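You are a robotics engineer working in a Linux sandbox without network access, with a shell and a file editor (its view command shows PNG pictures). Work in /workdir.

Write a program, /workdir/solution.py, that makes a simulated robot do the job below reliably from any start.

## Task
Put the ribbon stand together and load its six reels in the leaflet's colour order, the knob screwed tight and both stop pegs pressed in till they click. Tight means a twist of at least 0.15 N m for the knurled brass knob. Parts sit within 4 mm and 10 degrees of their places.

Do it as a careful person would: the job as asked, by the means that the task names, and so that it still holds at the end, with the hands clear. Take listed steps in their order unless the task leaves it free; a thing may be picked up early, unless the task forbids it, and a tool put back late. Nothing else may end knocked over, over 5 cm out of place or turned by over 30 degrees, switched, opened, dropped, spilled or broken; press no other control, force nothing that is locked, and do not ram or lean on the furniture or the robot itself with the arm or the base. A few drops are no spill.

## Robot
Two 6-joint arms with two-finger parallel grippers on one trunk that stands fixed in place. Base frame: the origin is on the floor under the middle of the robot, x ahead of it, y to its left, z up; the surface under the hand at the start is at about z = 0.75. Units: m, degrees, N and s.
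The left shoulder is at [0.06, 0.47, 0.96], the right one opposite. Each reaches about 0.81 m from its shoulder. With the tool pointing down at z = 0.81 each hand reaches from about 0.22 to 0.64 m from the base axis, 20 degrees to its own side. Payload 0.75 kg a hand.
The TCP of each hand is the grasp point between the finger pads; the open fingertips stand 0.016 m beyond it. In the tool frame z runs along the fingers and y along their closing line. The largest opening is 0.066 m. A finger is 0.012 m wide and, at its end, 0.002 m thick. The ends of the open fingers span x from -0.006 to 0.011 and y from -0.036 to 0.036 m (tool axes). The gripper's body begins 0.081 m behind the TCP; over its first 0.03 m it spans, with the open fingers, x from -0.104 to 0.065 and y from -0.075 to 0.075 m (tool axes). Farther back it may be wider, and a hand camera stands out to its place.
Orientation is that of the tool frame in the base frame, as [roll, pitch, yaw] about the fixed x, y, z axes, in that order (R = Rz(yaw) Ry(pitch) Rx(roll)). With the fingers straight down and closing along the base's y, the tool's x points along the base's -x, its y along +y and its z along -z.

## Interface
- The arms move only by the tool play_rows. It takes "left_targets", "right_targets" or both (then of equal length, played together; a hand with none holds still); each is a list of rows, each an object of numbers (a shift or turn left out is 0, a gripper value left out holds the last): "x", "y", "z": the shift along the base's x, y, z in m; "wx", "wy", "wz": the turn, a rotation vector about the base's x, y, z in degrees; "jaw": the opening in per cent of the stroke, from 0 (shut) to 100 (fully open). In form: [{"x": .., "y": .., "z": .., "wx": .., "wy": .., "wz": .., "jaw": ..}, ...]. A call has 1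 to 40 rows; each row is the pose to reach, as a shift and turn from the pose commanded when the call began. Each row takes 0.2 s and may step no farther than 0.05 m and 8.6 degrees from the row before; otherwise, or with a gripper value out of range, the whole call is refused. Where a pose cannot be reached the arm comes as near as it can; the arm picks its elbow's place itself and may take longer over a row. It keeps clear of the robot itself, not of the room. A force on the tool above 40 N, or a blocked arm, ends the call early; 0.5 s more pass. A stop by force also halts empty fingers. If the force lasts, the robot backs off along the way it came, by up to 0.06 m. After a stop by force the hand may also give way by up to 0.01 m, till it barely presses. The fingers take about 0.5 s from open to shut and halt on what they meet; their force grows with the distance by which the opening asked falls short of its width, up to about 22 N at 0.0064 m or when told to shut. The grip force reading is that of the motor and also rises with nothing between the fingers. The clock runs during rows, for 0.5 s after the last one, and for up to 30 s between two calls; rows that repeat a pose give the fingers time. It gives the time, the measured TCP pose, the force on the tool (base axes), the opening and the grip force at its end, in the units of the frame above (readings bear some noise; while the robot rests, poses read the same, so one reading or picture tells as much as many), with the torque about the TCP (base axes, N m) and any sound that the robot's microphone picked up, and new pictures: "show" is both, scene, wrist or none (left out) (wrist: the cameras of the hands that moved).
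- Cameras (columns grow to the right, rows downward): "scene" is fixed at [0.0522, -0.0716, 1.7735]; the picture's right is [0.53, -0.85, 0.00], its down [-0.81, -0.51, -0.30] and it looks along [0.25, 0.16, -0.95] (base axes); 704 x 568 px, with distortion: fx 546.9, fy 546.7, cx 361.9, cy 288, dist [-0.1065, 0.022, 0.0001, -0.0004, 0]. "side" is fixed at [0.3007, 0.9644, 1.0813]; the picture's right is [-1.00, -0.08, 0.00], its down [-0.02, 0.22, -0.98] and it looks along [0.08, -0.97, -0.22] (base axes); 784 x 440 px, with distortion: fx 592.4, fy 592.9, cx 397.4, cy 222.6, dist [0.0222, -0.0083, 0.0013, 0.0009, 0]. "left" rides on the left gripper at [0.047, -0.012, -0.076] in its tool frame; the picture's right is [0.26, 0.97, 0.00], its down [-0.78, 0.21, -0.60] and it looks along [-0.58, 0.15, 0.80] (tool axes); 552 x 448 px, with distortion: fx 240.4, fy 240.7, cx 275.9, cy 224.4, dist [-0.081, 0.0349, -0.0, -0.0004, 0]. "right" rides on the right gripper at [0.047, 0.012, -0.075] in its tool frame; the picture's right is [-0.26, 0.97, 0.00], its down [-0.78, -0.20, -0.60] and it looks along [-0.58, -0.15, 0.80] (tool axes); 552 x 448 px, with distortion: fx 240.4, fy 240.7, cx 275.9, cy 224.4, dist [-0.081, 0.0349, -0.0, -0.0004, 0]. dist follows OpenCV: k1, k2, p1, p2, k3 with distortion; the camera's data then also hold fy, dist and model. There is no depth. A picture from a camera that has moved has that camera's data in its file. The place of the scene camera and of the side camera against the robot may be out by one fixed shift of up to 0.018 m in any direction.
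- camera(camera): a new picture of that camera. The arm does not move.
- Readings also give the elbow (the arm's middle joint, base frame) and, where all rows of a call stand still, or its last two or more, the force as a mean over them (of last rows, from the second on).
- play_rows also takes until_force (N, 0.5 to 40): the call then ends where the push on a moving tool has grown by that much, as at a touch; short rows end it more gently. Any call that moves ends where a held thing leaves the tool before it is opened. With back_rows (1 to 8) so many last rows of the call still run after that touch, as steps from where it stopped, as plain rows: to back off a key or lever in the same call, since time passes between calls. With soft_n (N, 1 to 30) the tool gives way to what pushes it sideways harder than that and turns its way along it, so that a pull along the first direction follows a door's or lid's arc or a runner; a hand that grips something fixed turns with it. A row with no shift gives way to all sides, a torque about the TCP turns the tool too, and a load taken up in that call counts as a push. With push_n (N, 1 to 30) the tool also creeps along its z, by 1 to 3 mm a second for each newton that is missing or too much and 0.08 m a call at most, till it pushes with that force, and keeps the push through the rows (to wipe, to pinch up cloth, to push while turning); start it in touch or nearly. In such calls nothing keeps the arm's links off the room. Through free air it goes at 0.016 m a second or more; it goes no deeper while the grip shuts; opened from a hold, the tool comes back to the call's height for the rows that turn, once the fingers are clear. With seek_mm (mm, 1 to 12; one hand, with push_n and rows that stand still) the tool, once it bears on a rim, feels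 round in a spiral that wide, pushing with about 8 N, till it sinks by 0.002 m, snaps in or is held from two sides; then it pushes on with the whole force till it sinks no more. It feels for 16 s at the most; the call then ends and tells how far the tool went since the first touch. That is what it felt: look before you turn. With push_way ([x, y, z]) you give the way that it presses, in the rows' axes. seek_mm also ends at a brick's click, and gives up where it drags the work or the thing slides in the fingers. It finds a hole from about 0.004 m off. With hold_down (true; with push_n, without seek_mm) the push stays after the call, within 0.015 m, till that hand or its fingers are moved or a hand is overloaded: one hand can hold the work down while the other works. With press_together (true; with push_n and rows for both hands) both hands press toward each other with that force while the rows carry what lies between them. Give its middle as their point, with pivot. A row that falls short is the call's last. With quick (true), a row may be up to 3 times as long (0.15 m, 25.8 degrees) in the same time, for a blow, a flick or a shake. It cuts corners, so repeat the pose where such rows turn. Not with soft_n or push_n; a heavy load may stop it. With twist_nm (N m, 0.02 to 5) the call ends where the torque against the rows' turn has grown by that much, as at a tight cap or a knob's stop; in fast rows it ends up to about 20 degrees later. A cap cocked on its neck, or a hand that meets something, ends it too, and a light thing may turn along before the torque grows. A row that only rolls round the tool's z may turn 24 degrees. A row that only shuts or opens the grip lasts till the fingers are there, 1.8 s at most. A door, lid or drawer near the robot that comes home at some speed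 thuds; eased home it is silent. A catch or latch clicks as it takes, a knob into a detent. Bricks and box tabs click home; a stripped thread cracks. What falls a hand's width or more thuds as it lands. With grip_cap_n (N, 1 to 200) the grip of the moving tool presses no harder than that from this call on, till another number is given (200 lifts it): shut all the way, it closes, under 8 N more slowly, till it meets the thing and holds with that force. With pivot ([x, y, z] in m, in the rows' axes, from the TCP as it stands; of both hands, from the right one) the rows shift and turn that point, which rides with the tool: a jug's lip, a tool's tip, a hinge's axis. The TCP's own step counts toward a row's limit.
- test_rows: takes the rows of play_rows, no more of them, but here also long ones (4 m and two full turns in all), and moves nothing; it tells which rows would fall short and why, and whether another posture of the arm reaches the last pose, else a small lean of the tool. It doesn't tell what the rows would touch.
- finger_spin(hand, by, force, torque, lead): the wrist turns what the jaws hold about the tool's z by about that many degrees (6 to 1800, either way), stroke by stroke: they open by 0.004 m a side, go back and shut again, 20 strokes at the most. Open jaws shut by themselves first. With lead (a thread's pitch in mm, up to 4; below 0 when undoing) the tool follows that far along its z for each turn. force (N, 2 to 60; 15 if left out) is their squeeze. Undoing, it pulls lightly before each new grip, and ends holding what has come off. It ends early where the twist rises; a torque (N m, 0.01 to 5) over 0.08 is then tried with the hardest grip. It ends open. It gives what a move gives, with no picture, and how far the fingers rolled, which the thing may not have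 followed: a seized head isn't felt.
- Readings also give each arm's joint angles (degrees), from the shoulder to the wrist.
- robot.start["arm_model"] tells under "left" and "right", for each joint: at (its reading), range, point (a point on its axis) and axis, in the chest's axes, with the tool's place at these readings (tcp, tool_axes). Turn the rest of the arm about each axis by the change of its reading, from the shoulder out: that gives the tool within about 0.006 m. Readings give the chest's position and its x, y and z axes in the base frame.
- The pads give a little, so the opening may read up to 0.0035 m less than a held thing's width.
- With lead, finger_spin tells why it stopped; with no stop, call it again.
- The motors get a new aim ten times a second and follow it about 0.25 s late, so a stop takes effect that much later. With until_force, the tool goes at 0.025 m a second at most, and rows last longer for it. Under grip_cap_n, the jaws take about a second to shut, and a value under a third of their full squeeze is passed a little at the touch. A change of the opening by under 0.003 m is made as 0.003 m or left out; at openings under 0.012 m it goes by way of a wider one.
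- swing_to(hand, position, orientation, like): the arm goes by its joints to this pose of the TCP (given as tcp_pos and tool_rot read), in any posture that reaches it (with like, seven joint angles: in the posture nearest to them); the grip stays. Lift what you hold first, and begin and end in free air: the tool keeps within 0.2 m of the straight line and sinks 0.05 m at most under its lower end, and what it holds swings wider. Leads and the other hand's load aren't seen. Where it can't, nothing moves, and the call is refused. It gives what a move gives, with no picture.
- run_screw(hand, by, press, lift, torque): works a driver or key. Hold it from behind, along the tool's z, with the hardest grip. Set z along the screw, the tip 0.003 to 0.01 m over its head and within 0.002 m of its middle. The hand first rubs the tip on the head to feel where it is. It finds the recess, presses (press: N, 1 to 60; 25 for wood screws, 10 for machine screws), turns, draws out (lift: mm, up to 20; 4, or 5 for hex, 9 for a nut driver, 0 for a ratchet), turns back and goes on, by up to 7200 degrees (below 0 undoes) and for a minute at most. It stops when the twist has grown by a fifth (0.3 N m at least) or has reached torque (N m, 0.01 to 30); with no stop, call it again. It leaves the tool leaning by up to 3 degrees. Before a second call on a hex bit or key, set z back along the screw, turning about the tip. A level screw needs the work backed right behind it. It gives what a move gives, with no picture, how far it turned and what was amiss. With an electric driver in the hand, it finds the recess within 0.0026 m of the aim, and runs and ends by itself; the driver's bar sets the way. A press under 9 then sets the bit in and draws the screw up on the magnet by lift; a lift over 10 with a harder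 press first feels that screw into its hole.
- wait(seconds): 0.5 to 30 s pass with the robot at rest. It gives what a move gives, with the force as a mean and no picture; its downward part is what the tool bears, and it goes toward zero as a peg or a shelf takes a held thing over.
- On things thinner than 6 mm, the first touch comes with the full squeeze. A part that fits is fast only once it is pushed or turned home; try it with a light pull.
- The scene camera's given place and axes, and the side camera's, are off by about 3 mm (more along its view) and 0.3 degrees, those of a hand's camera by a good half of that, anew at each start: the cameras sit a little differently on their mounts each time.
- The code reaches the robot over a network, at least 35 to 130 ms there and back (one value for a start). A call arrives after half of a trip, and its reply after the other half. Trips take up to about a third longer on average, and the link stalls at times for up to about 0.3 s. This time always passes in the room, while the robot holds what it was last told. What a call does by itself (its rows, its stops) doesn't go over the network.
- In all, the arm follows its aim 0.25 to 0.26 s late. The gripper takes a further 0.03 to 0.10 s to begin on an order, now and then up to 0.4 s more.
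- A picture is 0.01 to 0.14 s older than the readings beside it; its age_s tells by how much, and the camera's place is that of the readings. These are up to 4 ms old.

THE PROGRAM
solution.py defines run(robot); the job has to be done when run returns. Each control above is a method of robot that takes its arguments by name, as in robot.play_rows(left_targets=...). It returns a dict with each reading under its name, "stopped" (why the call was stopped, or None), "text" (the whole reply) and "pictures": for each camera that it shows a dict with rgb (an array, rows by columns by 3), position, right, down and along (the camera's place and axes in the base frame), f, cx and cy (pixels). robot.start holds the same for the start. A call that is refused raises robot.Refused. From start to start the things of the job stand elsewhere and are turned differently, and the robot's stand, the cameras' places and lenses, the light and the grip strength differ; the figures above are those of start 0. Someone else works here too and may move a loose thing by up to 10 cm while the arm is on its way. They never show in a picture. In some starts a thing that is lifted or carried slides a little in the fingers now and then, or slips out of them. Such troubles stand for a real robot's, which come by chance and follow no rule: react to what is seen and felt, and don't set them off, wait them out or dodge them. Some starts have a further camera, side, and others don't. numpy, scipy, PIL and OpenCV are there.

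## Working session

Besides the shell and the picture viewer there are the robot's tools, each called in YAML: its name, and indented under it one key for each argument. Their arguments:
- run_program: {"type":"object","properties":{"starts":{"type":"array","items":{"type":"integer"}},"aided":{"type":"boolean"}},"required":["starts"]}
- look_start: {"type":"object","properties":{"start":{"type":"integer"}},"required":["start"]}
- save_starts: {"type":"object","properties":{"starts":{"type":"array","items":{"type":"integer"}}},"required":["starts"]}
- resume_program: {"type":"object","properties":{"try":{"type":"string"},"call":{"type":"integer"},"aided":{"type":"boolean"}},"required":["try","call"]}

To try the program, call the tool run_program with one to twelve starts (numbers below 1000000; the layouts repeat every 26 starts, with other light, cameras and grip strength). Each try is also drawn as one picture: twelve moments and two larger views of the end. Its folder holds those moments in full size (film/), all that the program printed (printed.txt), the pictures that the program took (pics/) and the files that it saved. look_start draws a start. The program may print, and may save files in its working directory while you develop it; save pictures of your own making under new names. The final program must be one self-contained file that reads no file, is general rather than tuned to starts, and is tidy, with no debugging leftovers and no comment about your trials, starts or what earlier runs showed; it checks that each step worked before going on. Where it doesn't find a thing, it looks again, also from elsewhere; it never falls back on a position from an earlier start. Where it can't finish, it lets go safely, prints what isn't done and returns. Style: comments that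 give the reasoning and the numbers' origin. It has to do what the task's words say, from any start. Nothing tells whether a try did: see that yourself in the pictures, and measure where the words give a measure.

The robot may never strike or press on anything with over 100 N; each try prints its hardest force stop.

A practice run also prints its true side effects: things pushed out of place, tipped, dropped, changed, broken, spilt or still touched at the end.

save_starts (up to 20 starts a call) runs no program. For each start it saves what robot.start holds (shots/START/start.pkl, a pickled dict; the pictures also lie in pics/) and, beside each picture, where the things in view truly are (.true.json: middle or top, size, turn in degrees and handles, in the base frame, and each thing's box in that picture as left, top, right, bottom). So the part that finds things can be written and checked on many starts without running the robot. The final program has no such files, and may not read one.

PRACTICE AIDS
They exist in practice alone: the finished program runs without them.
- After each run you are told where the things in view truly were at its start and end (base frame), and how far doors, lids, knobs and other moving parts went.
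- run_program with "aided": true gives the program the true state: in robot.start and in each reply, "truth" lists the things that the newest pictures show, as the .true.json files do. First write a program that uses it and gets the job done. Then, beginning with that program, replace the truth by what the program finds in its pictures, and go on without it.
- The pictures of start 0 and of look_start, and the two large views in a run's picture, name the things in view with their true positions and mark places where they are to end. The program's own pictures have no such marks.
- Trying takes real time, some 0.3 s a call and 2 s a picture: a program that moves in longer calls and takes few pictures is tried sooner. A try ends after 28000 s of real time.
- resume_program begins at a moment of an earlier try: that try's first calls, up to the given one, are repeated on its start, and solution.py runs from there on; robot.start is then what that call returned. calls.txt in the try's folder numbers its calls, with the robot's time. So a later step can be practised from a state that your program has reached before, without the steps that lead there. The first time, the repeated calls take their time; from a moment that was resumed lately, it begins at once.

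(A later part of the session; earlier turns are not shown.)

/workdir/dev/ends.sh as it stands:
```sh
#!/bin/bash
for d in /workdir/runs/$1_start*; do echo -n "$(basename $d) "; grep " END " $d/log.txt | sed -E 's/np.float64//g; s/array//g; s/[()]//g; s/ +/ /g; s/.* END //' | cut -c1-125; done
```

```bash
cd /workdir; ls; wc -l src/*.py; cat dev/build.sh; ls runs | tail -15; dev/ends.sh 055
```

```text
__pycache__
dev
exp
old_src
pics
runs
shots
solution.py
src
start0
v
   160 src/a_geom.py
   373 src/b_fit.py
   273 src/c_parts.py
   230 src/d_find.py
   414 src/e_arm.py
   327 src/f_cell.py
   217 src/g_plan.py
   201 src/h_hand.py
   471 src/i_job.py
    17 src/z_main.py
  2683 total
#!/bin/bash
cd /workdir
cat src/[a-z]_*.py "$@" > solution.py
python3 -m py_compile solution.py && wc -l solution.py
053_start232
053_start233
054_start231
055_start236
055_start238
055_start240
055_start242
055_start243
055_start245
055_start247
055_start249
055_start250
055_start251
055_start253
055_start257
055_start236 [-80.1, -53.1, -28.0, 28.1, 54.1, 79.1] [[-104.1, 0.4, 9. ], [104.1, -0.4, 8. ]] [ 0. 0. 139.] y-2 t0 [ 0. 0. 123.] y0 t0
055_start238 [-79.0, -53.0, -27.0, 29.1, 55.1, 81.1] [[-104.1, 1.4, 8. ], [ 317.3, 206.7, -117. ]] [ 0. 0. 139.] y-148 t0 [ -0.1 -1. 123. 
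055_start240 [-80.0, -54.0, -29.0, 27.0, 55.0, 80.0] [[104., 0., 9.], [-104., 1., 8.]] [ 0. 0. 139.] y-52 t0 [ 0. 0. 123.] y-180 t0
055_start242 [-81.1, -53.0, -28.0, 28.0, 53.0, 80.0] [[104. , 0.6, 8. ], [-104.1, 0.4, 8. ]] [ 0. 0. 139.] y-166 t0 [ 0. 0. 123.] y-180 t0
055_start243 [-80.0, -54.0, -28.0, 28.0, 54.0, 80.0] [[104. , -0.2, 8. ], [-104. , 0.2, 8. ]] [ 0. 0. 139.] y-38 t0 [ 0. 0. 123.] y0 t0
055_start245 [-80.2, -54.1, -28.1, 28.0, 54.1, 80.1] [[104.2, -0.5, 8. ], [-103.2, 0.6, 8. ]] [ 0. -0. 139.] y-79 t0 [ -1. -0.1 123. ] y-1
055_start247 [-80.2, -52.8, -28.4, 28.6, 55.1, 79.4] [[-103.8, -0.8, 8. ], [103.9, -0.2, 8. ]] [ 0. 0. 139.] y-168 t0 [ -0.2 1. 123. ] y17
055_start249 [-80.8, -54.6, -27.3, 27.3, 53.5, 80.8] [[-103.9, -0.5, 8. ], [103.9, 0.5, 8. ]] [ 0. 0. 139.] y-127 t0 [ 0. 0. 123.] y0 t0
055_start250 [-79.2, -54.7, -28.4, 28.4, 53.8, 80.1] [[ -20.4, 69.5, -116. ], [-103.6, 0. , 8. ]] [ 0. 0. 139.] y-133 t0 [ 0. 0. 123.] y-1
055_start251 [-80.0, -50.2, -24.7, 31.8, 58.5, 83.0] [[103.6, 0.3, 8. ], [-103.6, -0.3, 8. ]] [ 0. 0. 139.] y-137 t0 [ 0. 0. 123.] y-180 t
055_start253 [-80.0, -54.0, -29.0, 27.0, 54.0, 79.0] [[ 210., 90., -117.], [-104., -1., 8.]] [ 0. 0. 139.] y160 t0 [ 0. 0. 123.] y-180 t18
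055_start257 [-79.4, -54.2, -27.2, 28.2, 54.2, 80.4] [[-104.5, -0.9, 8. ], [103.5, 0.8, 8. ]] [ 0. 0. 139.] y-44 t0 [ 0. 0. 123.] y179 t0
```

```bash
cd /workdir; cat src/f_cell.py
```

```text
# ---------------------------------------------------------------------------
# The work cell: the link to the robot, and what is known of the things in it.
# ---------------------------------------------------------------------------
# Hand poses (for the left; x, y, z, turn, tilt, way of tilt) that show the table from all
# sides and turn every joint a good deal, so that their offsets can be told apart.
VIEWS = ((0.30, 0.30, 0.96, -25, 0, 0), (0.27, 0.08, 0.95, 0, 25, -30), (0.47, 0.18, 0.97, -165, 0, 0),
         (0.45, 0.28, 0.96, -100, 30, -90), (0.42, 0.20, 0.96, 90, 55, -90))


class Moved(Trouble):
    """A part was seen, but not where it was expected."""


class Cell:
    def __init__(self, robot):
        self.robot = robot
        self.arms = [Arm(self, hand, robot.start) for hand in SIDE]
        self.stand, self.bar = Thing("stand", STAND, "walnut"), Thing("cross bar", BAR, "beech")
        self.knob, self.block = Thing("knob", KNOB, "brass"), Thing("spare block", BLOCK, "beech")
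        self.reels = {colour: Thing(f"{colour} reel", REEL, colour) for colour in RIBBONS}
        self.pegs = [Thing("stop peg", PEG, "walnut") for _ in range(2)]
        # Large and telling things come first; each that is found is ruled out for the next.
        self.parts = [self.stand, *self.reels.values(), self.bar, self.block, self.knob, *self.pegs]
        self.leaflet, self.platform = Thing("leaflet", LEAFLET), Thing("platform", PLATFORM, place=np.eye(4))
        self.order = None
        self.clicks = 0
        self.scene_error = np.eye(4)
        # The cells of the table, and how far each lies from anything but bare table and from unknown things.
        self.top = np.ones(CELLS.shape[:2], bool)
        self.bare = np.zeros(CELLS.shape[:2])
        self.clutter = np.ones(CELLS.shape[:2])

    def call(self, control, **arguments):
        try:
            reply = getattr(self.robot, control)(**arguments)
        except self.robot.Refused as refusal:
            raise Refusal(f"{control} was refused: {refusal}") from None
        self.clicks += any(line.startswith("heard") and "snap" in line for line in reply["text"].splitlines())
        if "left_tcp_pos" in reply:
            for arm in self.arms:
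                arm.read(reply)
        return reply

    def known(self, *but):
        """The things whose place is known, but for those named."""
        return [thing for thing in (self.platform, self.leaflet, *self.parts)
                if thing.known and not any(thing is other for other in but)]

    def held(self, arm):
        return next((part for part in self.parts if part.carrier is arm), None)

    def obstacles(self, *but, also=()):
        """All known things but those named and those that a hand carries."""
        return Obstacles([thing for thing in (*self.known(*but), *also) if not any(map(thing.rides, self.arms))],
                         self.clutter)

    def loose(self):
        """The parts that lie on the table and are still to go on the stand."""
        return [part for part in self.known(self.stand) if part.kind.opening and part.carrier is None]

    def travel(self, arm, q, jaw=None):
        load = [np.column_stack([moved_balls(inv(arm.pose) @ part.pose, part.shape.balls), part.shape.balls[:, 3]])
                for part in self.parts if part.rides(arm)]
        arm.travel(q, self.obstacles(), np.vstack(load + [np.zeros((0, 4))]), jaw)

    def park(self, arm):
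        if np.abs(arm.q - PARKED).max() > 5.0:
            self.travel(arm, PARKED)

    def move(self, arm, T, jaw=None):
        """Send a hand to a pose in free air. Only one arm works at a time, so they never meet."""
        for other in self.arms:
            if other is not arm:
                self.park(other)
        q = arm.posture(T)
        if q is None:
            raise Trouble(f"the {arm.hand} arm can't reach its goal")
        self.travel(arm, q, jaw)

    # -- Looking from afar --------------------------------------------------
    def scene_picture(self):
        for arm in self.arms:
            self.park(arm)
        picture = Picture(self.call("camera", camera="scene")["pictures"]["scene"])
        picture.place = picture.place @ self.scene_error
        picture.table = table_colour([picture])
        return picture

    def tour(self, arm, lift=0.0):
        """Pictures from the five views, each raised till the hand has 4 cm of room."""
        side = SIDE[arm.hand]
        for x, y, z, turn, tilt, way in VIEWS:
            T = pose(rot(np.cross(heading(side * way), UP) * tilt) @ tool_turn(side * turn), (x, side * y, z + lift))
            for _ in range(6):
                if self.obstacles(self.platform).clearance(*arm.balls(arm.margins(T)[0], STROKE)).min() < 0.04:
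                    T = shifted(T, 0.01 * UP)
            if arm.posture(T) is not None:
                self.move(arm, T, None if self.held(arm) else STROKE)
                yield arm.look()

    def find(self, picture, part):
        """Look for a part all over the table, in the way that it lay before and then in all others."""
        def look(region, level):
            rests = [part.rest], [rest for rest in part.kind.rests if rest is not part.rest]
            return next(filter(None, (search(picture, part, self.known(part), some, region, level=level) for some in rests)), None)

        fits = [look(self.top, 0.0)]
        if part.fallen and self.stand.known:
            fit = look(STAND.shape.distance(apply(inv(self.stand.pose), CELLS + 0.01 * UP)) < 0.001, PLATE_TOP)
            # The plate's own edges can pass for half of a part.
            fits.append(fit if fit and fit.share > 0.7 else None)
        fit = max(filter(None, fits), key=lambda fit: fit.merit, default=None)
        if fit:
            before, same = part.local, fit.rest is part.rest
            part.rest, part.missing = fit.rest, False
            part.put(part.levelled(fit.pose))
            # Reels may hide the stand's label, and a part on its side looks alike both ways; nobody turns them right round.
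            alike = self.bar.rides(part) or same and part.rest.roll
            if alike and abs(wrap(part.yaw() - bearing(before[:3, :3] @ part.rest.pose[0, :3]))) > 90:
                part.put(turned(part.pose, rot_z(180)))
        return bool(fit)

    def survey(self, picture=None):
        """Bring the places of all loose parts up to date, and map the free table."""
        picture = picture or self.scene_picture()
        self.top = table_top(picture)
        if self.order is None:
            self.order, self.leaflet.local = read_leaflet(picture) or (None, None)
        loose = [part for part in self.parts if part.carrier is None]
        for part in loose:
            if part.known:
                fit = fit_thing(picture, part, [part.pose], ON_TABLE, 0.0, self.known(part))
                part.missing = (fit.share < 0.6 or gap(fit.pose, part.pose)[0] > 0.008
                                or colour_match(picture, part, fit.pose) < 0.15)
        for part in loose:
            if not part.known:
                self.find(picture, part)
        self.map_table(picture)
        self.measure_reels(picture)

    def measure_reels(self, picture):
        """Bring the places of the reels on the bar up to date; gives those that the picture shows there."""
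        stand, seen = self.stand, []
        if stand.known:
            fit = fit_thing(picture, stand, [stand.pose], ON_TABLE * (0.2, 0.2, 1, 1, 1, 1), 0.0, self.known(stand))
            for reel in self.reels.values():
                x = ribbon_place(picture, fit.pose @ self.bar.local, reel) if reel.firm else None
                if x is not None:
                    reel.local[0, 3] = x
                    seen.append(reel)
        return seen

    def map_table(self, picture):
        lit, bare = bare_cells(picture)
        parts = [part for part in self.known(self.platform, self.leaflet) if not any(map(part.rides, self.arms))]
        # The parts stand on bare table; 8 mm round them belong to their blurred edges.
        bare = (bare & self.top) | ndimage.binary_dilation(covered(picture, parts), iterations=4)
        self.bare = GRID * ndimage.distance_transform_edt(ndimage.binary_closing(bare, iterations=2))
        clutter = ndimage.binary_opening(lit & ~bare, iterations=3)
        self.clutter = GRID * ndimage.distance_transform_edt(~clutter)

    def require(self, *parts):
        """Make sure that the parts and the leaflet are found; the hands look where the scene camera can't."""
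        def wanting():
            return [thing for thing in (self.leaflet, *parts) if not thing.known]

        for arm in self.arms:
            for picture in self.tour(arm) if wanting() and arm.table is not None else ():
                if self.order is None:
                    self.order, self.leaflet.local = read_leaflet(picture) or (None, None)
                for part in parts:
                    if not part.known:
                        self.find(picture, part)
                if not wanting():
                    break
        if wanting():
            raise Trouble(f"the {wanting()[0].name} is not to be seen")

    # -- The joints' offsets ------------------------------------------------
    def calibrate(self):
        """Find each joint's offset, each hand camera's seat and the scene camera's error.

        All three cameras look at the same parts; the errors are those that make them agree.
        """
        scene = self.scene_picture()
        self.survey(scene)
        views = []
        for arm in self.arms:
            pictures = list(self.tour(arm))
            if not arm.find_mount(pictures):
                raise Trouble(f"the {arm.hand} camera does not make out its fingers")
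            arm.table = table_colour(pictures)
            views += [(arm, picture) for picture in pictures]
        given = scene.place @ inv(self.scene_error)
        for rough in (True, False):
            marks = self.landmarks(scene, None, False)
            for arm, picture in views:
                marks += self.landmarks(arm.place(picture), arm, rough)
            misses = self.adjust(marks, given)
            scene.place = given @ self.scene_error
            for part in self.parts:
                part.missing = True
            self.survey(scene)
        for arm in self.arms:
            agreeing = {id(mark.picture) for mark, miss in zip(marks, misses) if mark.arm is arm and miss < 2.5}
            if len(agreeing) < 3:
                raise Trouble(f"the {arm.hand} camera does not agree with the others")

    def landmarks(self, picture, arm, rough):
        """Where the picture shows the reels' middles and two points each of the bar and the stand."""
        marks = []
        for part in (self.stand, self.bar, *self.reels.values()):
            if not part.known:
                continue
            if rough:
                near = np.linalg.norm((CELLS - part.pose[:3, 3])[..., :2], axis=-1) < 0.09
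                fit = search(picture, part, self.known(part), [part.rest], near, rough=True)
            else:
                fit = fit_thing(picture, part, [part.pose], ON_TABLE * (2, 2, 1, 1, 1, 3), 0.01, self.known(part))
            if fit and fit.share > 0.7 and fit.amount > (25 if part.kind is REEL else 60):
                way = np.sign(fit.pose[:3, 0] @ part.pose[:3, 0])
                for x in (0.0,) if part.kind is REEL else (-0.07, 0.07):
                    marks.append(Landmark((part.name, x), apply(part.pose, (x, 0, 0))[:2], part.rest.pose[2, 3],
                                          arm, picture, apply(fit.X, (way * x, 0, 0))))
        return marks

    def adjust(self, marks, given):
        """Solve for the errors and the landmarks' places together; gives each sighting's miss in its own scatter."""
        keys = list(dict.fromkeys(mark.key for mark in marks))
        places = np.array([next(mark.place for mark in marks if mark.key == key) for key in keys])
        # Joints read up to 6 degrees out; the scene camera sits 0.3 degrees and up to 2 cm off.
        scatter = np.concatenate([np.full(12, 3.0), np.radians(np.full(3, 0.3)), np.full(3, 0.012)])

        def misses(values):
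            rows = []
            for mark in marks:
                if mark.arm is None:
                    camera = twist(given, values[12:18])
                else:
                    offset = values[:12].reshape(2, 6)[self.arms.index(mark.arm)]
                    camera = forward(mark.arm.hand, mark.picture.q + offset)[0] @ mark.arm.mount
                point = np.append(values[18:].reshape(-1, 2)[keys.index(mark.key)], TABLE + mark.height)
                miss = frame(mark.seen, (1, 0, 0)).T @ ((point - camera[:3, 3]) @ camera[:3, :3] - mark.seen)
                # Across its ray a sighting is good to 2 mm; along it, it rests on the apparent size.
                rows.append(miss / (0.002, 0.002, 0.002 + 6 * norm(mark.seen) ** 2 / mark.picture.f))
            return np.array(rows)

        def residuals(values, weights):
            return np.concatenate([(misses(values) * weights[:, None]).ravel(), values[:18] / scatter])

        values = np.concatenate([arm.offset for arm in self.arms] + [np.zeros(6), places.ravel()])
        weights = np.ones(len(marks))
        # Wrong sightings lose their weight step by step.
        for leeway in (8.0, 4.0, 2.5, 2.5):
            values = least_squares(residuals, values, args=(weights,), x_scale="jac", max_nfev=8).x
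            sizes = np.linalg.norm(misses(values), axis=1)
            weights = 1 / (1 + (sizes / leeway) ** 2)
        for arm, offset in zip(self.arms, values[:12].reshape(2, 6)):
            arm.offset = offset
        self.scene_error = twist(np.eye(4), values[12:18])
        return sizes

    # -- Looking closely ----------------------------------------------------
    def watch(self, picture, part, reach, pivot=(0, 0, 0)):
        """Take a loose part's place from a close picture, seeking it as far as `reach`; a plan bears half of that."""
        before = part.pose
        # From afar a peg is a few pixels, and shadows mislead about which way it points.
        turns = part.rest.turns if part.kind is PEG and reach > 0.01 else (0,)
        fit = fit_thing(picture, part, [turned(before, rot_z(turn)) for turn in turns], ON_TABLE, reach, self.known(part))
        if reach > 0.01 and len(part.kind.rests) > 1:
            self.check_rest(picture, part, fit)
        # In the hand's own shadow colours mislead; clear edges at the very place are proof enough.
        sure = part.kind is STAND or fit.share > 0.65 and gap(fit.pose, before)[0] < 0.006
        if fit.share > part.kind.share and (sure or colour_match(picture, part, fit.pose) > 0.1):
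            part.put(part.levelled(fit.pose, pivot))
            if norm(apply(part.pose, pivot) - apply(before, pivot)) < reach / 2 + 0.004 and gap(part.pose, before)[1] < 25.0:
                return
        else:
            part.missing = True
        raise Moved(f"the {part.name} is not where it was")

    def check_rest(self, picture, part, fit):
        """A part may have fallen on another face than the fit has it; its outline tells, and its hole."""
        def merit(rest, fit):
            return fit.share * (shows_hole(picture, fit.pose[:3, 3] + rest.pose[2, 3] * UP) in (rest.holed, None))

        present, site = part.rest, part.pose @ inv(part.rest.pose)
        best = max(merit(present, fit) + 0.15, part.kind.share)
        for rest in part.kind.rests if best < 0.95 else ():
            other = fit_thing(picture, part, site @ pose(rot_z(vec(*rest.turns))) @ rest.pose, ON_TABLE, 0.02, self.known(part))
            if rest is not present and merit(rest, other) > best:
                best, part.rest = merit(rest, other), rest
                part.put(part.levelled(other.pose))
        if part.rest is not present:
            raise Moved(f"the {part.name} lies on another face")

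    def check_grip(self, arm, part=None):
        part = part or self.held(arm)
        if not part.kind.widths[0] < arm.width < part.kind.widths[1]:
            if part.carrier is arm:
                part.lose()
            raise Trouble(f"the {part.name} is not in the fingers")

    def measure_hold(self, arm, picture):
        """Find how the part lies in the fingers, since it may slide; tells whether the picture shows it."""
        self.check_grip(arm)
        part = self.held(arm)
        others, axes = self.known(part), arm.pose[:3, :3]
        if part.kind is PEG:
            # The margin round the fingers would hide most of a peg. Its pin is a mirror and its head
            # looks alike at any tilt, so the tilt stays as it was when the peg lay on the table.
            fit = fit_thing(picture.showing(picture.rgb), part, [part.pose], IN_HAND * (0.05, 0.02, 0.05, 1, 0.5, 1),
                            0.004, others, axes)
            fit.pose[:3, :3] = part.pose[:3, :3]
        else:
            fit = fit_thing(picture, part, [part.pose], IN_HAND, 0.0, others, axes)
            if fit.share <= part.kind.share:
                guesses = [turned(part.pose, rot(axes[:, 1] * turn)) for turn in (0, -15, 15)]
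                fit = fit_thing(picture, part, guesses, 3 * IN_HAND, 0.006, others, axes)
        if fit.share > part.kind.share:
            part.put(fit.pose, arm)
        return fit.share > part.kind.share


Landmark = namedtuple("Landmark", "key place height arm picture seen")
```

```bash
cd /workdir; cat src/i_job.py src/z_main.py
```

```text
# ---------------------------------------------------------------------------
# The job, in the leaflet's steps. Each step may be begun again after trouble.
# ---------------------------------------------------------------------------
Step = namedtuple("Step", "name way work")
PUSHING_TIP = vec(0.0094, 0, 0.016)     # the fingertips' edge that leads when the tilted hand pushes a reel
PRESSING_TIP = vec(-0.0004, 0, 0.016)   # and their other edge, which is then the lowest
REEL_SAG = BORE_RADIUS - ROD_RADIUS     # a reel hangs on the bar
KNOB_HOLD = KNOB.rests[0].holds[0].part
# The knob's middle when 4 mm of the stud are inside it and its thread begins, and when it bears on the hub.
KNOB_PERCHED, KNOB_SEATED = STUD_TOP - 0.004 + KNOB_HEIGHT / 2, SEAT + HUB_HEIGHT + KNOB_HEIGHT / 2
KNOB_PITCH = 0.001
# A hole takes up a miss of about 1.5 mm, so a pin that misses is tried again that far to each side.
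HOPS = [0.0015 * vec(x, y, 0) for x, y in ((0, 0), (1, 0), (-1, 0), (0, 1), (0, -1), (2, 0), (-2, 0),
                                          (1, 1), (-1, -1), (1, -1), (-1, 1))]
TIGHT = 0.23        # N m: the 0.15 that the task asks, 0.06 for the wrist's own friction, and some to spare


class Job(Handler):
    def steps(self):
        order = self.cell.order
        steps = [Step("cross bar", BAR_WAY, self.fit_bar), Step("knob", KNOB_WAY, self.fit_knob)]
        for (k, place), end in product(enumerate(REEL_PLACES), (-1, 1)):
            reel = self.cell.reels[order[3 + k] if end > 0 else order[2 - k]]
            steps.append(Step(reel.name, reel_way(end, place), partial(self.load_reel, reel, end, place)))
        for name, end in (("first", -1), ("second", 1)):
            steps.append(Step(f"{name} stop peg", peg_way(end), partial(self.fit_peg, end)))
        return steps + [Step("checking the reels' places", peg_way(1), self.check_reels)]

    def sight(self, arm, reach, pivot):
        """Measure the held part and the stand in one picture, so that the arm's own error drops out."""
        cell, picture = self.cell, arm.look()
        if cell.held(arm) and not cell.measure_hold(arm, picture):
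            cell.held(arm).askew = True
            raise Trouble(f"the {cell.held(arm).name} can't be made out in the fingers")
        cell.watch(picture, cell.stand, reach, pivot)
        return picture

    def sight_end(self, arm, reach, end):
        """Like sight, and then go by the bar's end itself, which is nearer and what matters."""
        cell, bar, point = self.cell, self.cell.bar, vec(end * PEG_HOLE, 0, 0)
        picture = self.sight(arm, reach, point + BAR_AXIS * UP)
        bodies, axes = [(thing.shape, thing.pose) for thing in cell.known(bar)], bar.pose[:3, :3]
        # Only right over it does the hand see enough of the end to seek it along the bar.
        fit = max((fit_part(picture, bar.shape, shifted(bar.pose, shift * axes[:, 0]),
                            vec(0.1, 0.1, 0.3, 0.0015, 0.0015, 0.001), 0.0, bodies, axes)
                   for shift in ((0.0,) if reach > 0.01 else (0.0, -0.003, 0.003, -0.006, 0.006))), key=lambda fit: fit.amount)
        if fit.share > bar.kind.share:
            cell.stand.put(shifted(cell.stand.pose, apply(fit.pose, point) - apply(bar.pose, point)))
        return picture

    def seen_on_stand(self, picture, part, guesses, spread):
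        """Where the picture shows a part that sits on the stand, in the stand's axes."""
        stand = self.cell.stand
        fit = fit_thing(picture, part, guesses, spread, 0.0, self.cell.known(part), stand.pose[:3, :3])
        if fit.share < part.kind.share:
            raise Trouble(f"the {part.name} can't be made out on the stand")
        return inv(stand.pose) @ fit.pose

    def best_hand(self, way):
        """The arm and the turn for going back to a part that is on the stand already."""
        options = [(*self.planner.best_turn(arm, way, way.kind.rests[0].holds[0].part), arm) for arm in self.cell.arms]
        _, end, arm = min(options, key=lambda option: option[0])
        return arm, end[:3, :3]

    def feel_in(self, arm, mouth, tip, beside):
        """Lower the held part's point `tip` 3 mm past the pose `mouth`, where a pin meets its hole.

        The part's distance from the camera is uncertain by 4 mm; a touch `beside` the mouth settles it.
        Gives a function that tells the tip's height over the mouth.
        """
        part = self.cell.held(arm)

        def tool(shift):
            return mouth @ pose(None, shift - tip) @ inv(part.local)

        def height():
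            return (apply(part.pose, tip) - mouth[:3, 3])[2]

        # A picture can't tell well how a touch has tilted the part, so it gets one round for each grip.
        part.askew = True
        if not arm.feel(shifted(tool(0.007 * UP), beside), apply(part.local, tip), 0.012):
            raise Trouble(f"the {part.name} does not meet the stand")
        sight_line = apply(part.pose, tip) - (arm.pose @ arm.mount)[:3, 3]
        part.put(shifted(part.pose, -height() / sight_line[2] * sight_line), arm)
        for shift in HOPS:
            arm.glide(shifted(arm.pose, (0.004 - height()) * UP), 0.003)
            arm.feel(tool(shift + 0.002 * UP), apply(part.local, tip), 0.006)
            # A hole may be snug: 6 N take a peg's pin only 2 to 5 mm in, but beside the hole they take it nowhere.
            for force in (6, 6, 9, 9):
                if height() < -0.003 or arm.press(apply(part.local, tip), force)[2] > -0.0005 and height() > -0.0015:
                    break
            if height() < -0.003:
                return height
        raise Trouble(f"the {part.name} does not go on")

    # -- Bar and knob -------------------------------------------------------
    def onto_stud(self, arm, turn, thickness):
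        """Look at the stud from either side of the held part, and feel the part's hole onto it."""
        cell, stand, part = self.cell, self.cell.stand, self.cell.held(arm)
        top, underside = STUD_TOP * UP, -thickness / 2 * UP

        def tool(aside, up):
            return stand.pose @ pose(turn, top) @ pose(None, (0, aside, up) - underside) @ inv(part.local)

        cell.move(arm, tool(0, 0.03))
        arm.way_out = arm.pose
        self.sight(arm, 0.02, top)
        peeks = []
        for aside in (PEEK, -PEEK):
            arm.glide(tool(aside, 0.012))
            self.sight(arm, 0.004, top)
            peeks.append(stand.pose)
        stand.put(between(*peeks, 0.5))
        arm.way_out = tool(0, 0.03)
        mouth = stand.pose @ pose(turn, top)
        return self.feel_in(arm, mouth, underside, -0.007 * mouth[:3, 1])

    def fit_bar(self):
        cell, bar = self.cell, self.cell.bar
        if bar.carrier is cell.stand:
            return
        arm, turn = self.fetch(bar, BAR_WAY)
        height = self.onto_stud(arm, turn, HUB_HEIGHT)
        # Let go any higher, the bar cocks on the stud; so it is pressed onto its seat. If it lands on a cheek,
        # it is lifted a little and tried farther to one side, or turned.
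        middle, across, seat = bar.local[:3, 3], cell.stand.pose[:3, 1], SEAT - STUD_TOP
        arm.glide(shifted(arm.pose, (seat - height()) * UP), 0.003)
        for aside, wiggle in ((0, 0), (-0.002, 0), (0.003, 0), (-0.001, 2.5), (0, -5)):
            if aside or wiggle:
                arm.glide(turned(shifted(arm.pose, 0.003 * UP + aside * across), rot_z(wiggle), middle), 0.003)
            for force in (6, 6, 9, 12):
                if arm.press(middle, force)[2] > -0.0005 and height() < seat + 0.002:
                    break
            if height() < seat + 0.002:
                break
        arm.relax()
        self.sight(arm, 0.004, STUD_TOP * UP)
        # From above, heights read up to 4 mm too large; on top of the cheeks the bar would be 6 mm higher still.
        x, y, z = (inv(cell.stand.pose) @ bar.pose)[:3, 3]
        if math.hypot(x, y) > 0.003 or z > BAR_AXIS + 0.0055:
            raise Trouble("the cross bar does not reach its seat")
        bar.put(cell.stand.pose @ pose(None, BAR_AXIS * UP), cell.stand)
        self.let_go(arm, BAR.opening, arm.way_out)

    def fit_knob(self):
        cell, stand, knob = self.cell, self.cell.stand, self.cell.knob
        if knob.carrier is stand:
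            arm, turn = self.best_hand(KNOB_WAY)
            cell.move(arm, stand.pose @ pose(turn, (STUD_TOP + 0.04) * UP) @ inv(KNOB_HOLD), KNOB.opening)
            arm.way_out = arm.pose
            self.sight(arm, 0.02, STUD_TOP * UP)
        else:
            arm, turn = self.fetch(knob, KNOB_WAY)
            self.onto_stud(arm, turn, KNOB_HEIGHT)
            arm.relax()
            knob.put(stand.pose @ pose(None, KNOB_PERCHED * UP), stand)
            self.wind(arm)
        if not knob.firm:
            self.screw_knob(arm)
        self.let_go(arm, KNOB.opening, arm.way_out)
        # The bar had 2.5 degrees of play between the cheeks; now it is fast.
        picture = self.sight(arm, 0.01, STUD_TOP * UP)
        bar = self.seen_on_stand(picture, cell.bar, [cell.bar.pose], vec(0.2, 0.2, 2.0, 0.002, 0.002, 0.002))
        cell.bar.put(stand.pose @ pose(rot_z(bearing(bar[:3, 0])), BAR_AXIS * UP), stand)
        cell.bar.firm = True

    def screw_knob(self, arm):
        """A fingertip that catches on the hub could feign the stop, so two more grips must find the knob tight."""
        knob, stops = self.cell.knob, 0
        for _ in range(18):
            self.regrip(arm)
            stops = stops + 1 if (self.tighten if stops else self.wind)(arm) else 0
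            if stops == 3:
                knob.local, knob.firm = pose(None, KNOB_SEATED * UP), True
                return
        raise Trouble("the knob does not come tight")

    def regrip(self, arm):
        """Open, roll the wrist back to the start of its range, and shut again with the knob in the middle of the pads."""
        knob = self.cell.knob
        arm.set_jaw(KNOB.opening)
        arm.roll(165 * SIDE[arm.hand] - arm.aim[5], 20)
        for _ in range(2):
            self.sight(arm, 0.01, STUD_TOP * UP)
            R = frame(-UP, arm.pose[:3, 0])
            T = pose(R, knob.pose[:3, 3] - R @ KNOB_HOLD[:3, 3])
            far = gap(arm.pose, T)[0] > 0.006
            arm.settle(T, within=0.001, tries=3)
            if not far:
                break
        arm.way_out = shifted(arm.pose, 0.04 * UP)
        arm.set_jaw(0.0)
        self.cell.check_grip(arm, knob)

    def wind(self, arm):
        """Turn the knob clockwise through the wrist's whole range; tells whether it has met the hub.

        The hand goes round the knob's axis, which lies 4 mm off its own, and bears down a little, or the stand would walk.
        """
        knob, T, before, stopped = self.cell.knob, arm.pose, arm.q[5], False
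        middle = (inv(T) @ knob.pose)[:3, 3] * (1, 0, 1)
        postures = [arm.posture(T @ turned(pose(None, KNOB_PITCH * turn / 360 * UP), rot_z(turn), middle))
                    for turn in np.arange(7.0, 163.0 + SIDE[arm.hand] * before, 7.0)]
        postures = [q for q in postures if q is not None]
        while postures and not stopped:
            stopped = arm.play(arm.aims(postures[:23]), twist_nm=0.1, push_n=5)["stopped"]
            postures = postures[23:]
            self.cell.check_grip(arm, knob)
        arm.relax()
        knob.local = pose(None, max(KNOB_SEATED, knob.local[2, 3] - KNOB_PITCH * abs(arm.q[5] - before) / 360) * UP)
        return bool(stopped)

    def tighten(self, arm):
        """Turn on by 4 degrees at a time; tells whether the knob stands the twist that is asked.

        A stop on twist would turn the wrist back a little, and the knob with it. 8 N straight down
        keep the stand from turning, and the pads slip before anything can be harmed.
        """
        middle, firm = (inv(arm.pose) @ self.cell.knob.pose)[:3, 3] * (1, 0, 1), 0
        for _ in range(10):
            arm.press(middle, 8, arm.posture(arm.pose @ turned(np.eye(4), rot_z(4), middle)))
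            firm += arm.torque[2] > TIGHT
            if firm == 2:
                break
        arm.relax()
        self.cell.check_grip(arm, self.cell.knob)
        return firm > 0

    # -- Reels --------------------------------------------------------------
    def load_reel(self, reel, end, place):
        bar, way = self.cell.bar, reel_way(end, place)
        if reel.carrier is bar:
            held = REEL.rests[0].holds[0].part
            arm, turn = self.best_hand(way)
        else:
            arm, turn = self.fetch(reel, way)
            self.thread_reel(arm, turn, end)
            held = reel.local
            reel.put(bar.pose @ pose(turn, (0, 0, -REEL_SAG) + (inv(bar.pose) @ reel.pose)[:3, 3] * (1, 0, 0)), bar)
            arm.set_jaw(REEL.opening)
        self.push_reel(arm, reel, turn @ held[:3, :3].T, end, place)
        reel.firm = True

    def thread_reel(self, arm, turn, end):
        """The bar's chamfer takes up 2.8 mm. The reel goes on till its outer face is 11 mm past the bar's end."""
        cell, reel, tip = self.cell, self.cell.held(arm), vec(end * BAR_END, 0, BAR_AXIS)

        def tool(x, aside=np.zeros(3)):
            # In these pictures a reel seems 0.7 mm higher than it is.
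            return cell.bar.pose @ pose(turn, (end * x, 0, 0.0007) + turn @ aside) @ inv(reel.local)

        cell.move(arm, tool(0.16))
        arm.way_out = arm.pose
        self.sight(arm, 0.02, tip)
        # A hard shove would rock the stand and shift the reels on it, so the hand feels for the bar's end.
        for shift in HOPS[:7]:
            arm.glide(tool(0.134))
            self.sight(arm, 0.004, tip)
            if not arm.feel(tool(0.130, shift), reel.local[:3, 3], 0.010, -end * cell.bar.pose[:3, 0]):
                break
        else:
            raise Trouble(f"the {reel.name} does not find the bar's end")
        arm.glide(tool(0.090), 0.003)
        self.sight(arm, 0.004, tip)
        if norm((inv(cell.bar.pose) @ reel.pose)[:3, 3] - (end * 0.090, 0, 0)) > 0.005:
            raise Trouble(f"the {reel.name} does not go onto the bar")
        arm.relax()

    def push_reel(self, arm, reel, turn, end, place):
        """With the fingertips astride the bar, push the reel to its place; it can't be drawn back, so in stages."""
        cell, bar = self.cell, self.cell.bar
        along = end * bar.pose[:3, 0]

        def tool(x):
            """The hand that touches a reel whose middle is at x."""
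            return bar.pose @ pose(turn, (end * (x + REEL_WIDTH / 2), 0, 0) - turn @ PUSHING_TIP)

        def put(x):
            reel.local = pose(reel.local[:3, :3], (end * x, 0, -REEL_SAG))

        def measure():
            picture = self.sight(arm, 0.006, vec(end * place, 0, BAR_AXIS))
            guesses = [shifted(reel.pose, shift * along) for shift in (0.0, -0.004, 0.004, 0.008)]
            x = end * self.seen_on_stand(picture, reel, guesses, vec(2, 2, 2, 0.005, 0.0015, 0.0015))[0, 3]
            put(x)
            return x

        if arm.way_out is None:
            cell.move(arm, tool(0.125), 0.024)
            self.sight(arm, 0.02, vec(end * BAR_END, 0, BAR_AXIS))
        arm.way_out = tool(0.125)
        arm.glide(tool(end * reel.local[0, 3] + 0.015))
        arm.set_jaw(0.024)
        x = measure()
        if x > place + 0.002:
            goal = min(x - 0.001, place + 0.006)
            arm.glide(tool(goal), 0.004)
            put(goal)
            x = measure()
        # Once the fingertips touch the reel, it goes as far as they do.
        for _ in range(4):
            if x > place + 0.0015:
                arm.glide(shifted(arm.pose, (place + 0.0005 - x) * along), 0.002)
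                put(place + 0.0005)
                x = measure()
        arm.withdraw()
        if x > place + 0.003:
            raise Trouble(f"the {reel.name} stops {1000 * (x - place):.0f} mm short of its place")

    def check_reels(self):
        """Later work may have nudged a reel. One that is over 2.5 mm off its place is slid back."""
        cell = self.cell
        reels = [cell.reels[colour] for colour in cell.order]
        places = vec(*(-place for place in REEL_PLACES[::-1]), *REEL_PLACES)
        for _ in range(6):
            picture = cell.scene_picture()
            cell.survey(picture)
            # The reels' edges take part in the stand's fit, so a second round is more exact.
            if len(cell.measure_reels(picture)) < len(reels):
                raise Trouble("not all reels are to be seen on the bar")
            misses = vec(*(reel.local[0, 3] for reel in reels)) - places
            if np.abs(misses).max() < 0.0025:
                return
            self.slide_reel(reels[np.abs(misses).argmax()], -misses[np.abs(misses).argmax()])
        raise Trouble("a reel does not stay in its place")

    def slide_reel(self, reel, shift):
        """Take a reel by its rim from above, and move it along the bar."""
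        cell, bar = self.cell, self.cell.bar
        turns = np.array([tool_turn(*angles) for angles in product((0, 180), (0, 20, -20), (0, 25, -25))])
        tools = pose(turns, reel.local[:3, 3])[:, None] @ pose(None, [-GRIP, -GRIP - STANDOFF * UP])
        obstacles = cell.obstacles(*self.planner.assembly())
        costs = np.array([arm.strain(bar.pose @ tools, STROKE, obstacles) for arm in cell.arms])
        which, best = np.unravel_index(costs.argmin(), costs.shape)
        arm, (tool, standoff) = cell.arms[which], tools[best]
        cell.move(arm, bar.pose @ standoff, STROKE)
        arm.way_out = arm.pose
        self.sight(arm, 0.02, apply(bar.local, reel.local[:3, 3]))
        arm.settle(bar.pose @ tool, way=arm.pose[:3, 2], within=0.001, tries=3)
        arm.set_jaw(0.0, 4)
        cell.check_grip(arm, reel)
        arm.glide(shifted(arm.pose, shift * bar.pose[:3, 0]), 0.002)
        arm.relax()
        reel.local[0, 3] += shift
        self.let_go(arm, STROKE, arm.pose @ pose(None, (0, 0, -STANDOFF)))

    # -- Pegs ---------------------------------------------------------------
    def fit_peg(self, end):
        cell, way = self.cell, peg_way(end)
        peg = next((peg for peg in cell.pegs if peg.carrier is cell.bar and end * peg.local[0, 3] > 0), None)
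        if peg is None:
            peg = min((peg for peg in cell.pegs if peg.carrier is not cell.bar),
                      key=lambda peg: -np.inf if peg.carrier else self.planner.fetch(peg, way)[0] if peg.known else np.inf)
            self.start_peg(*self.fetch(peg, way), end)
        if not peg.firm:
            self.press_peg(peg, end)
        peg.put(cell.bar.pose @ pose(peg.local[:3, :3], (end * PEG_HOLE, 0, ROD_RADIUS + PEG_HEAD / 2)), cell.bar)

    def start_peg(self, arm, turn, end):
        """Feel the pin into its hole, and press it as hard as the pads bear."""
        cell, bar, peg = self.cell, self.cell.bar, self.cell.held(arm)
        hole = vec(end * PEG_HOLE, 0, ROD_RADIUS)

        def tool(out, up):
            return bar.pose @ pose(turn, hole + (end * out, 0, up) - PEG_TIP) @ inv(peg.local)

        cell.move(arm, tool(0.02, 0.015))
        arm.way_out = arm.pose
        self.sight_end(arm, 0.02, end)
        arm.settle(tool(0, 0.008), apply(peg.local, PEG_TIP), tries=2)
        arm.way_out = tool(0, 0.015)
        self.sight_end(arm, 0.004, end)
        height = self.feel_in(arm, bar.pose @ pose(turn, hole), PEG_TIP, 0.0045 * end * bar.pose[:3, 0])
        peg.firm = self.press_home(arm, apply(peg.local, PEG_TIP), PEG_PIN + height(), 22)
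        if not peg.firm:
            # The hand also sinks when the pin slides off the bar, or the peg slides up between the pads.
            cell.check_grip(arm)
            picture = arm.look()
            fit = fit_thing(picture.showing(picture.rgb), peg, [shifted(peg.pose, slide * UP) for slide in (0.0, 0.003, 0.006)],
                            vec(0.1, 0.1, 0.1, 0.001, 0.001, 0.003), 0.0, cell.known(peg))
            peg.put(fit.pose, arm)
            if height() > -0.004 or norm((apply(inv(bar.pose) @ peg.pose, PEG_TIP) - hole)[:2]) > 0.004:
                raise Trouble("the stop peg has missed its hole")
        way_out = tool(0.03, 0.01)
        peg.put(bar.pose @ pose(turn, hole + max(height(), -PEG_PIN) * UP - PEG_TIP), bar)
        self.let_go(arm, PEG.opening, way_out)

    def press_home(self, arm, tip, depth, most):
        """Press ever harder till it clicks, and tell whether it did. Going deeper than `depth` or sideways is a slip."""
        clicks, gone, force = self.cell.clicks, np.zeros(3), 8
        while self.cell.clicks == clicks and force <= most and norm(gone[:2]) < 0.0035 and -gone[2] < depth + 0.003:
            step = arm.press(tip, force)
            gone += step
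            force += 3 * (step[2] > -0.0007)
        arm.relax()
        return self.cell.clicks > clicks

    def press_peg(self, peg, end):
        """Press on the head with the shut fingertips, which can push harder than the pads hold."""
        cell, bar = self.cell, self.cell.bar
        arm, turn = self.best_hand(peg_way(end))
        turn = turn @ PEG.rests[0].holds[1].part[:3, :3].T

        def tool(up):
            return bar.pose @ pose(turn, (end * PEG_HOLE, 0, ROD_RADIUS + PEG_HEAD + up) - turn @ PRESSING_TIP)

        cell.move(arm, tool(0.03), 0.0)
        arm.way_out = arm.pose
        self.sight_end(arm, 0.02, end)
        if not arm.feel(tool(PEG_PIN), PRESSING_TIP, PEG_PIN + 0.004):
            peg.lose()
            raise Trouble("the stop peg is not in its hole")
        # From 30 N on the stand might tip.
        peg.firm = self.press_home(arm, PRESSING_TIP, arm.pose[2, 3] - tool(-0.002)[2, 3], 26)
        arm.withdraw()
        if not peg.firm:
            raise Trouble("the stop peg does not click")

    # -- Going through the steps --------------------------------------------
    def recover(self):
        """Take the hands back into free air; fingers that shouldn't hold anything open first."""
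        for arm in self.cell.arms:
            if self.cell.held(arm):
                with suppress(Trouble):
                    self.cell.check_grip(arm)
            with suppress(Trouble):
                if arm.way_out is not None:
                    arm.relax()
                    if not self.cell.held(arm):
                        arm.set_jaw(arm.width + 0.012)
                    arm.withdraw()

    def attempt(self, name, work, tries=7):
        for _ in range(tries):
            try:
                return work()
            except Trouble as trouble:
                print(f"{name}: {trouble}")
                self.recover()
        raise Trouble(f"gave up at: {name}")

    def prepare(self, steps):
        """Look at the table afresh and see that the stand stands well for the steps that are left."""
        cell = self.cell
        cell.survey()
        cell.require(cell.stand)
        ways, bare = [step.way for step in steps], cell.bar.carrier is not cell.stand
        awkward = self.planner.work_costs(cell.stand.pose[None], ways if bare else ways[:1])[0] > (4.0 if bare else 20.0)
        for arm in cell.arms:
            part = cell.held(arm)
            if part and (awkward or part.kind is not steps[0].way.kind or part.kind is REEL and part.name != steps[0].name):
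                self.set_down(arm)
                cell.survey()
        if awkward:
            self.place_stand([way for way in ways if way.kind in (BAR, KNOB)] + END_WAYS, 4.0)
        if bare and not any(map(cell.held, cell.arms)):
            self.clear_round_stand()

    def do(self, steps):
        self.prepare(steps)
        steps[0].work()

    def finish(self):
        """Lay down whatever a hand still holds, and take the hands clear."""
        for arm in self.cell.arms:
            if self.cell.held(arm):
                self.attempt("letting go", partial(self.set_down, arm), 3)
        for arm in self.cell.arms:
            self.attempt("parking", partial(self.cell.park, arm), 3)


def run(robot):
    job, steps = Job(Cell(robot)), None
    try:
        job.attempt("finding the arms' errors", job.cell.calibrate, 3)
        job.attempt("reading the leaflet", job.cell.require, 2)
        steps = job.steps()
        while steps:
            job.attempt(steps[0].name, partial(job.do, steps))
            steps.pop(0)
    except Trouble as trouble:
        print(trouble)
    with suppress(Trouble):
        job.finish()
    if steps == []:
        print("Done: the stand is together, loaded and pegged.")
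    else:
        print("Not done:", ", ".join(step.name for step in steps) if steps else "all of the job")
```

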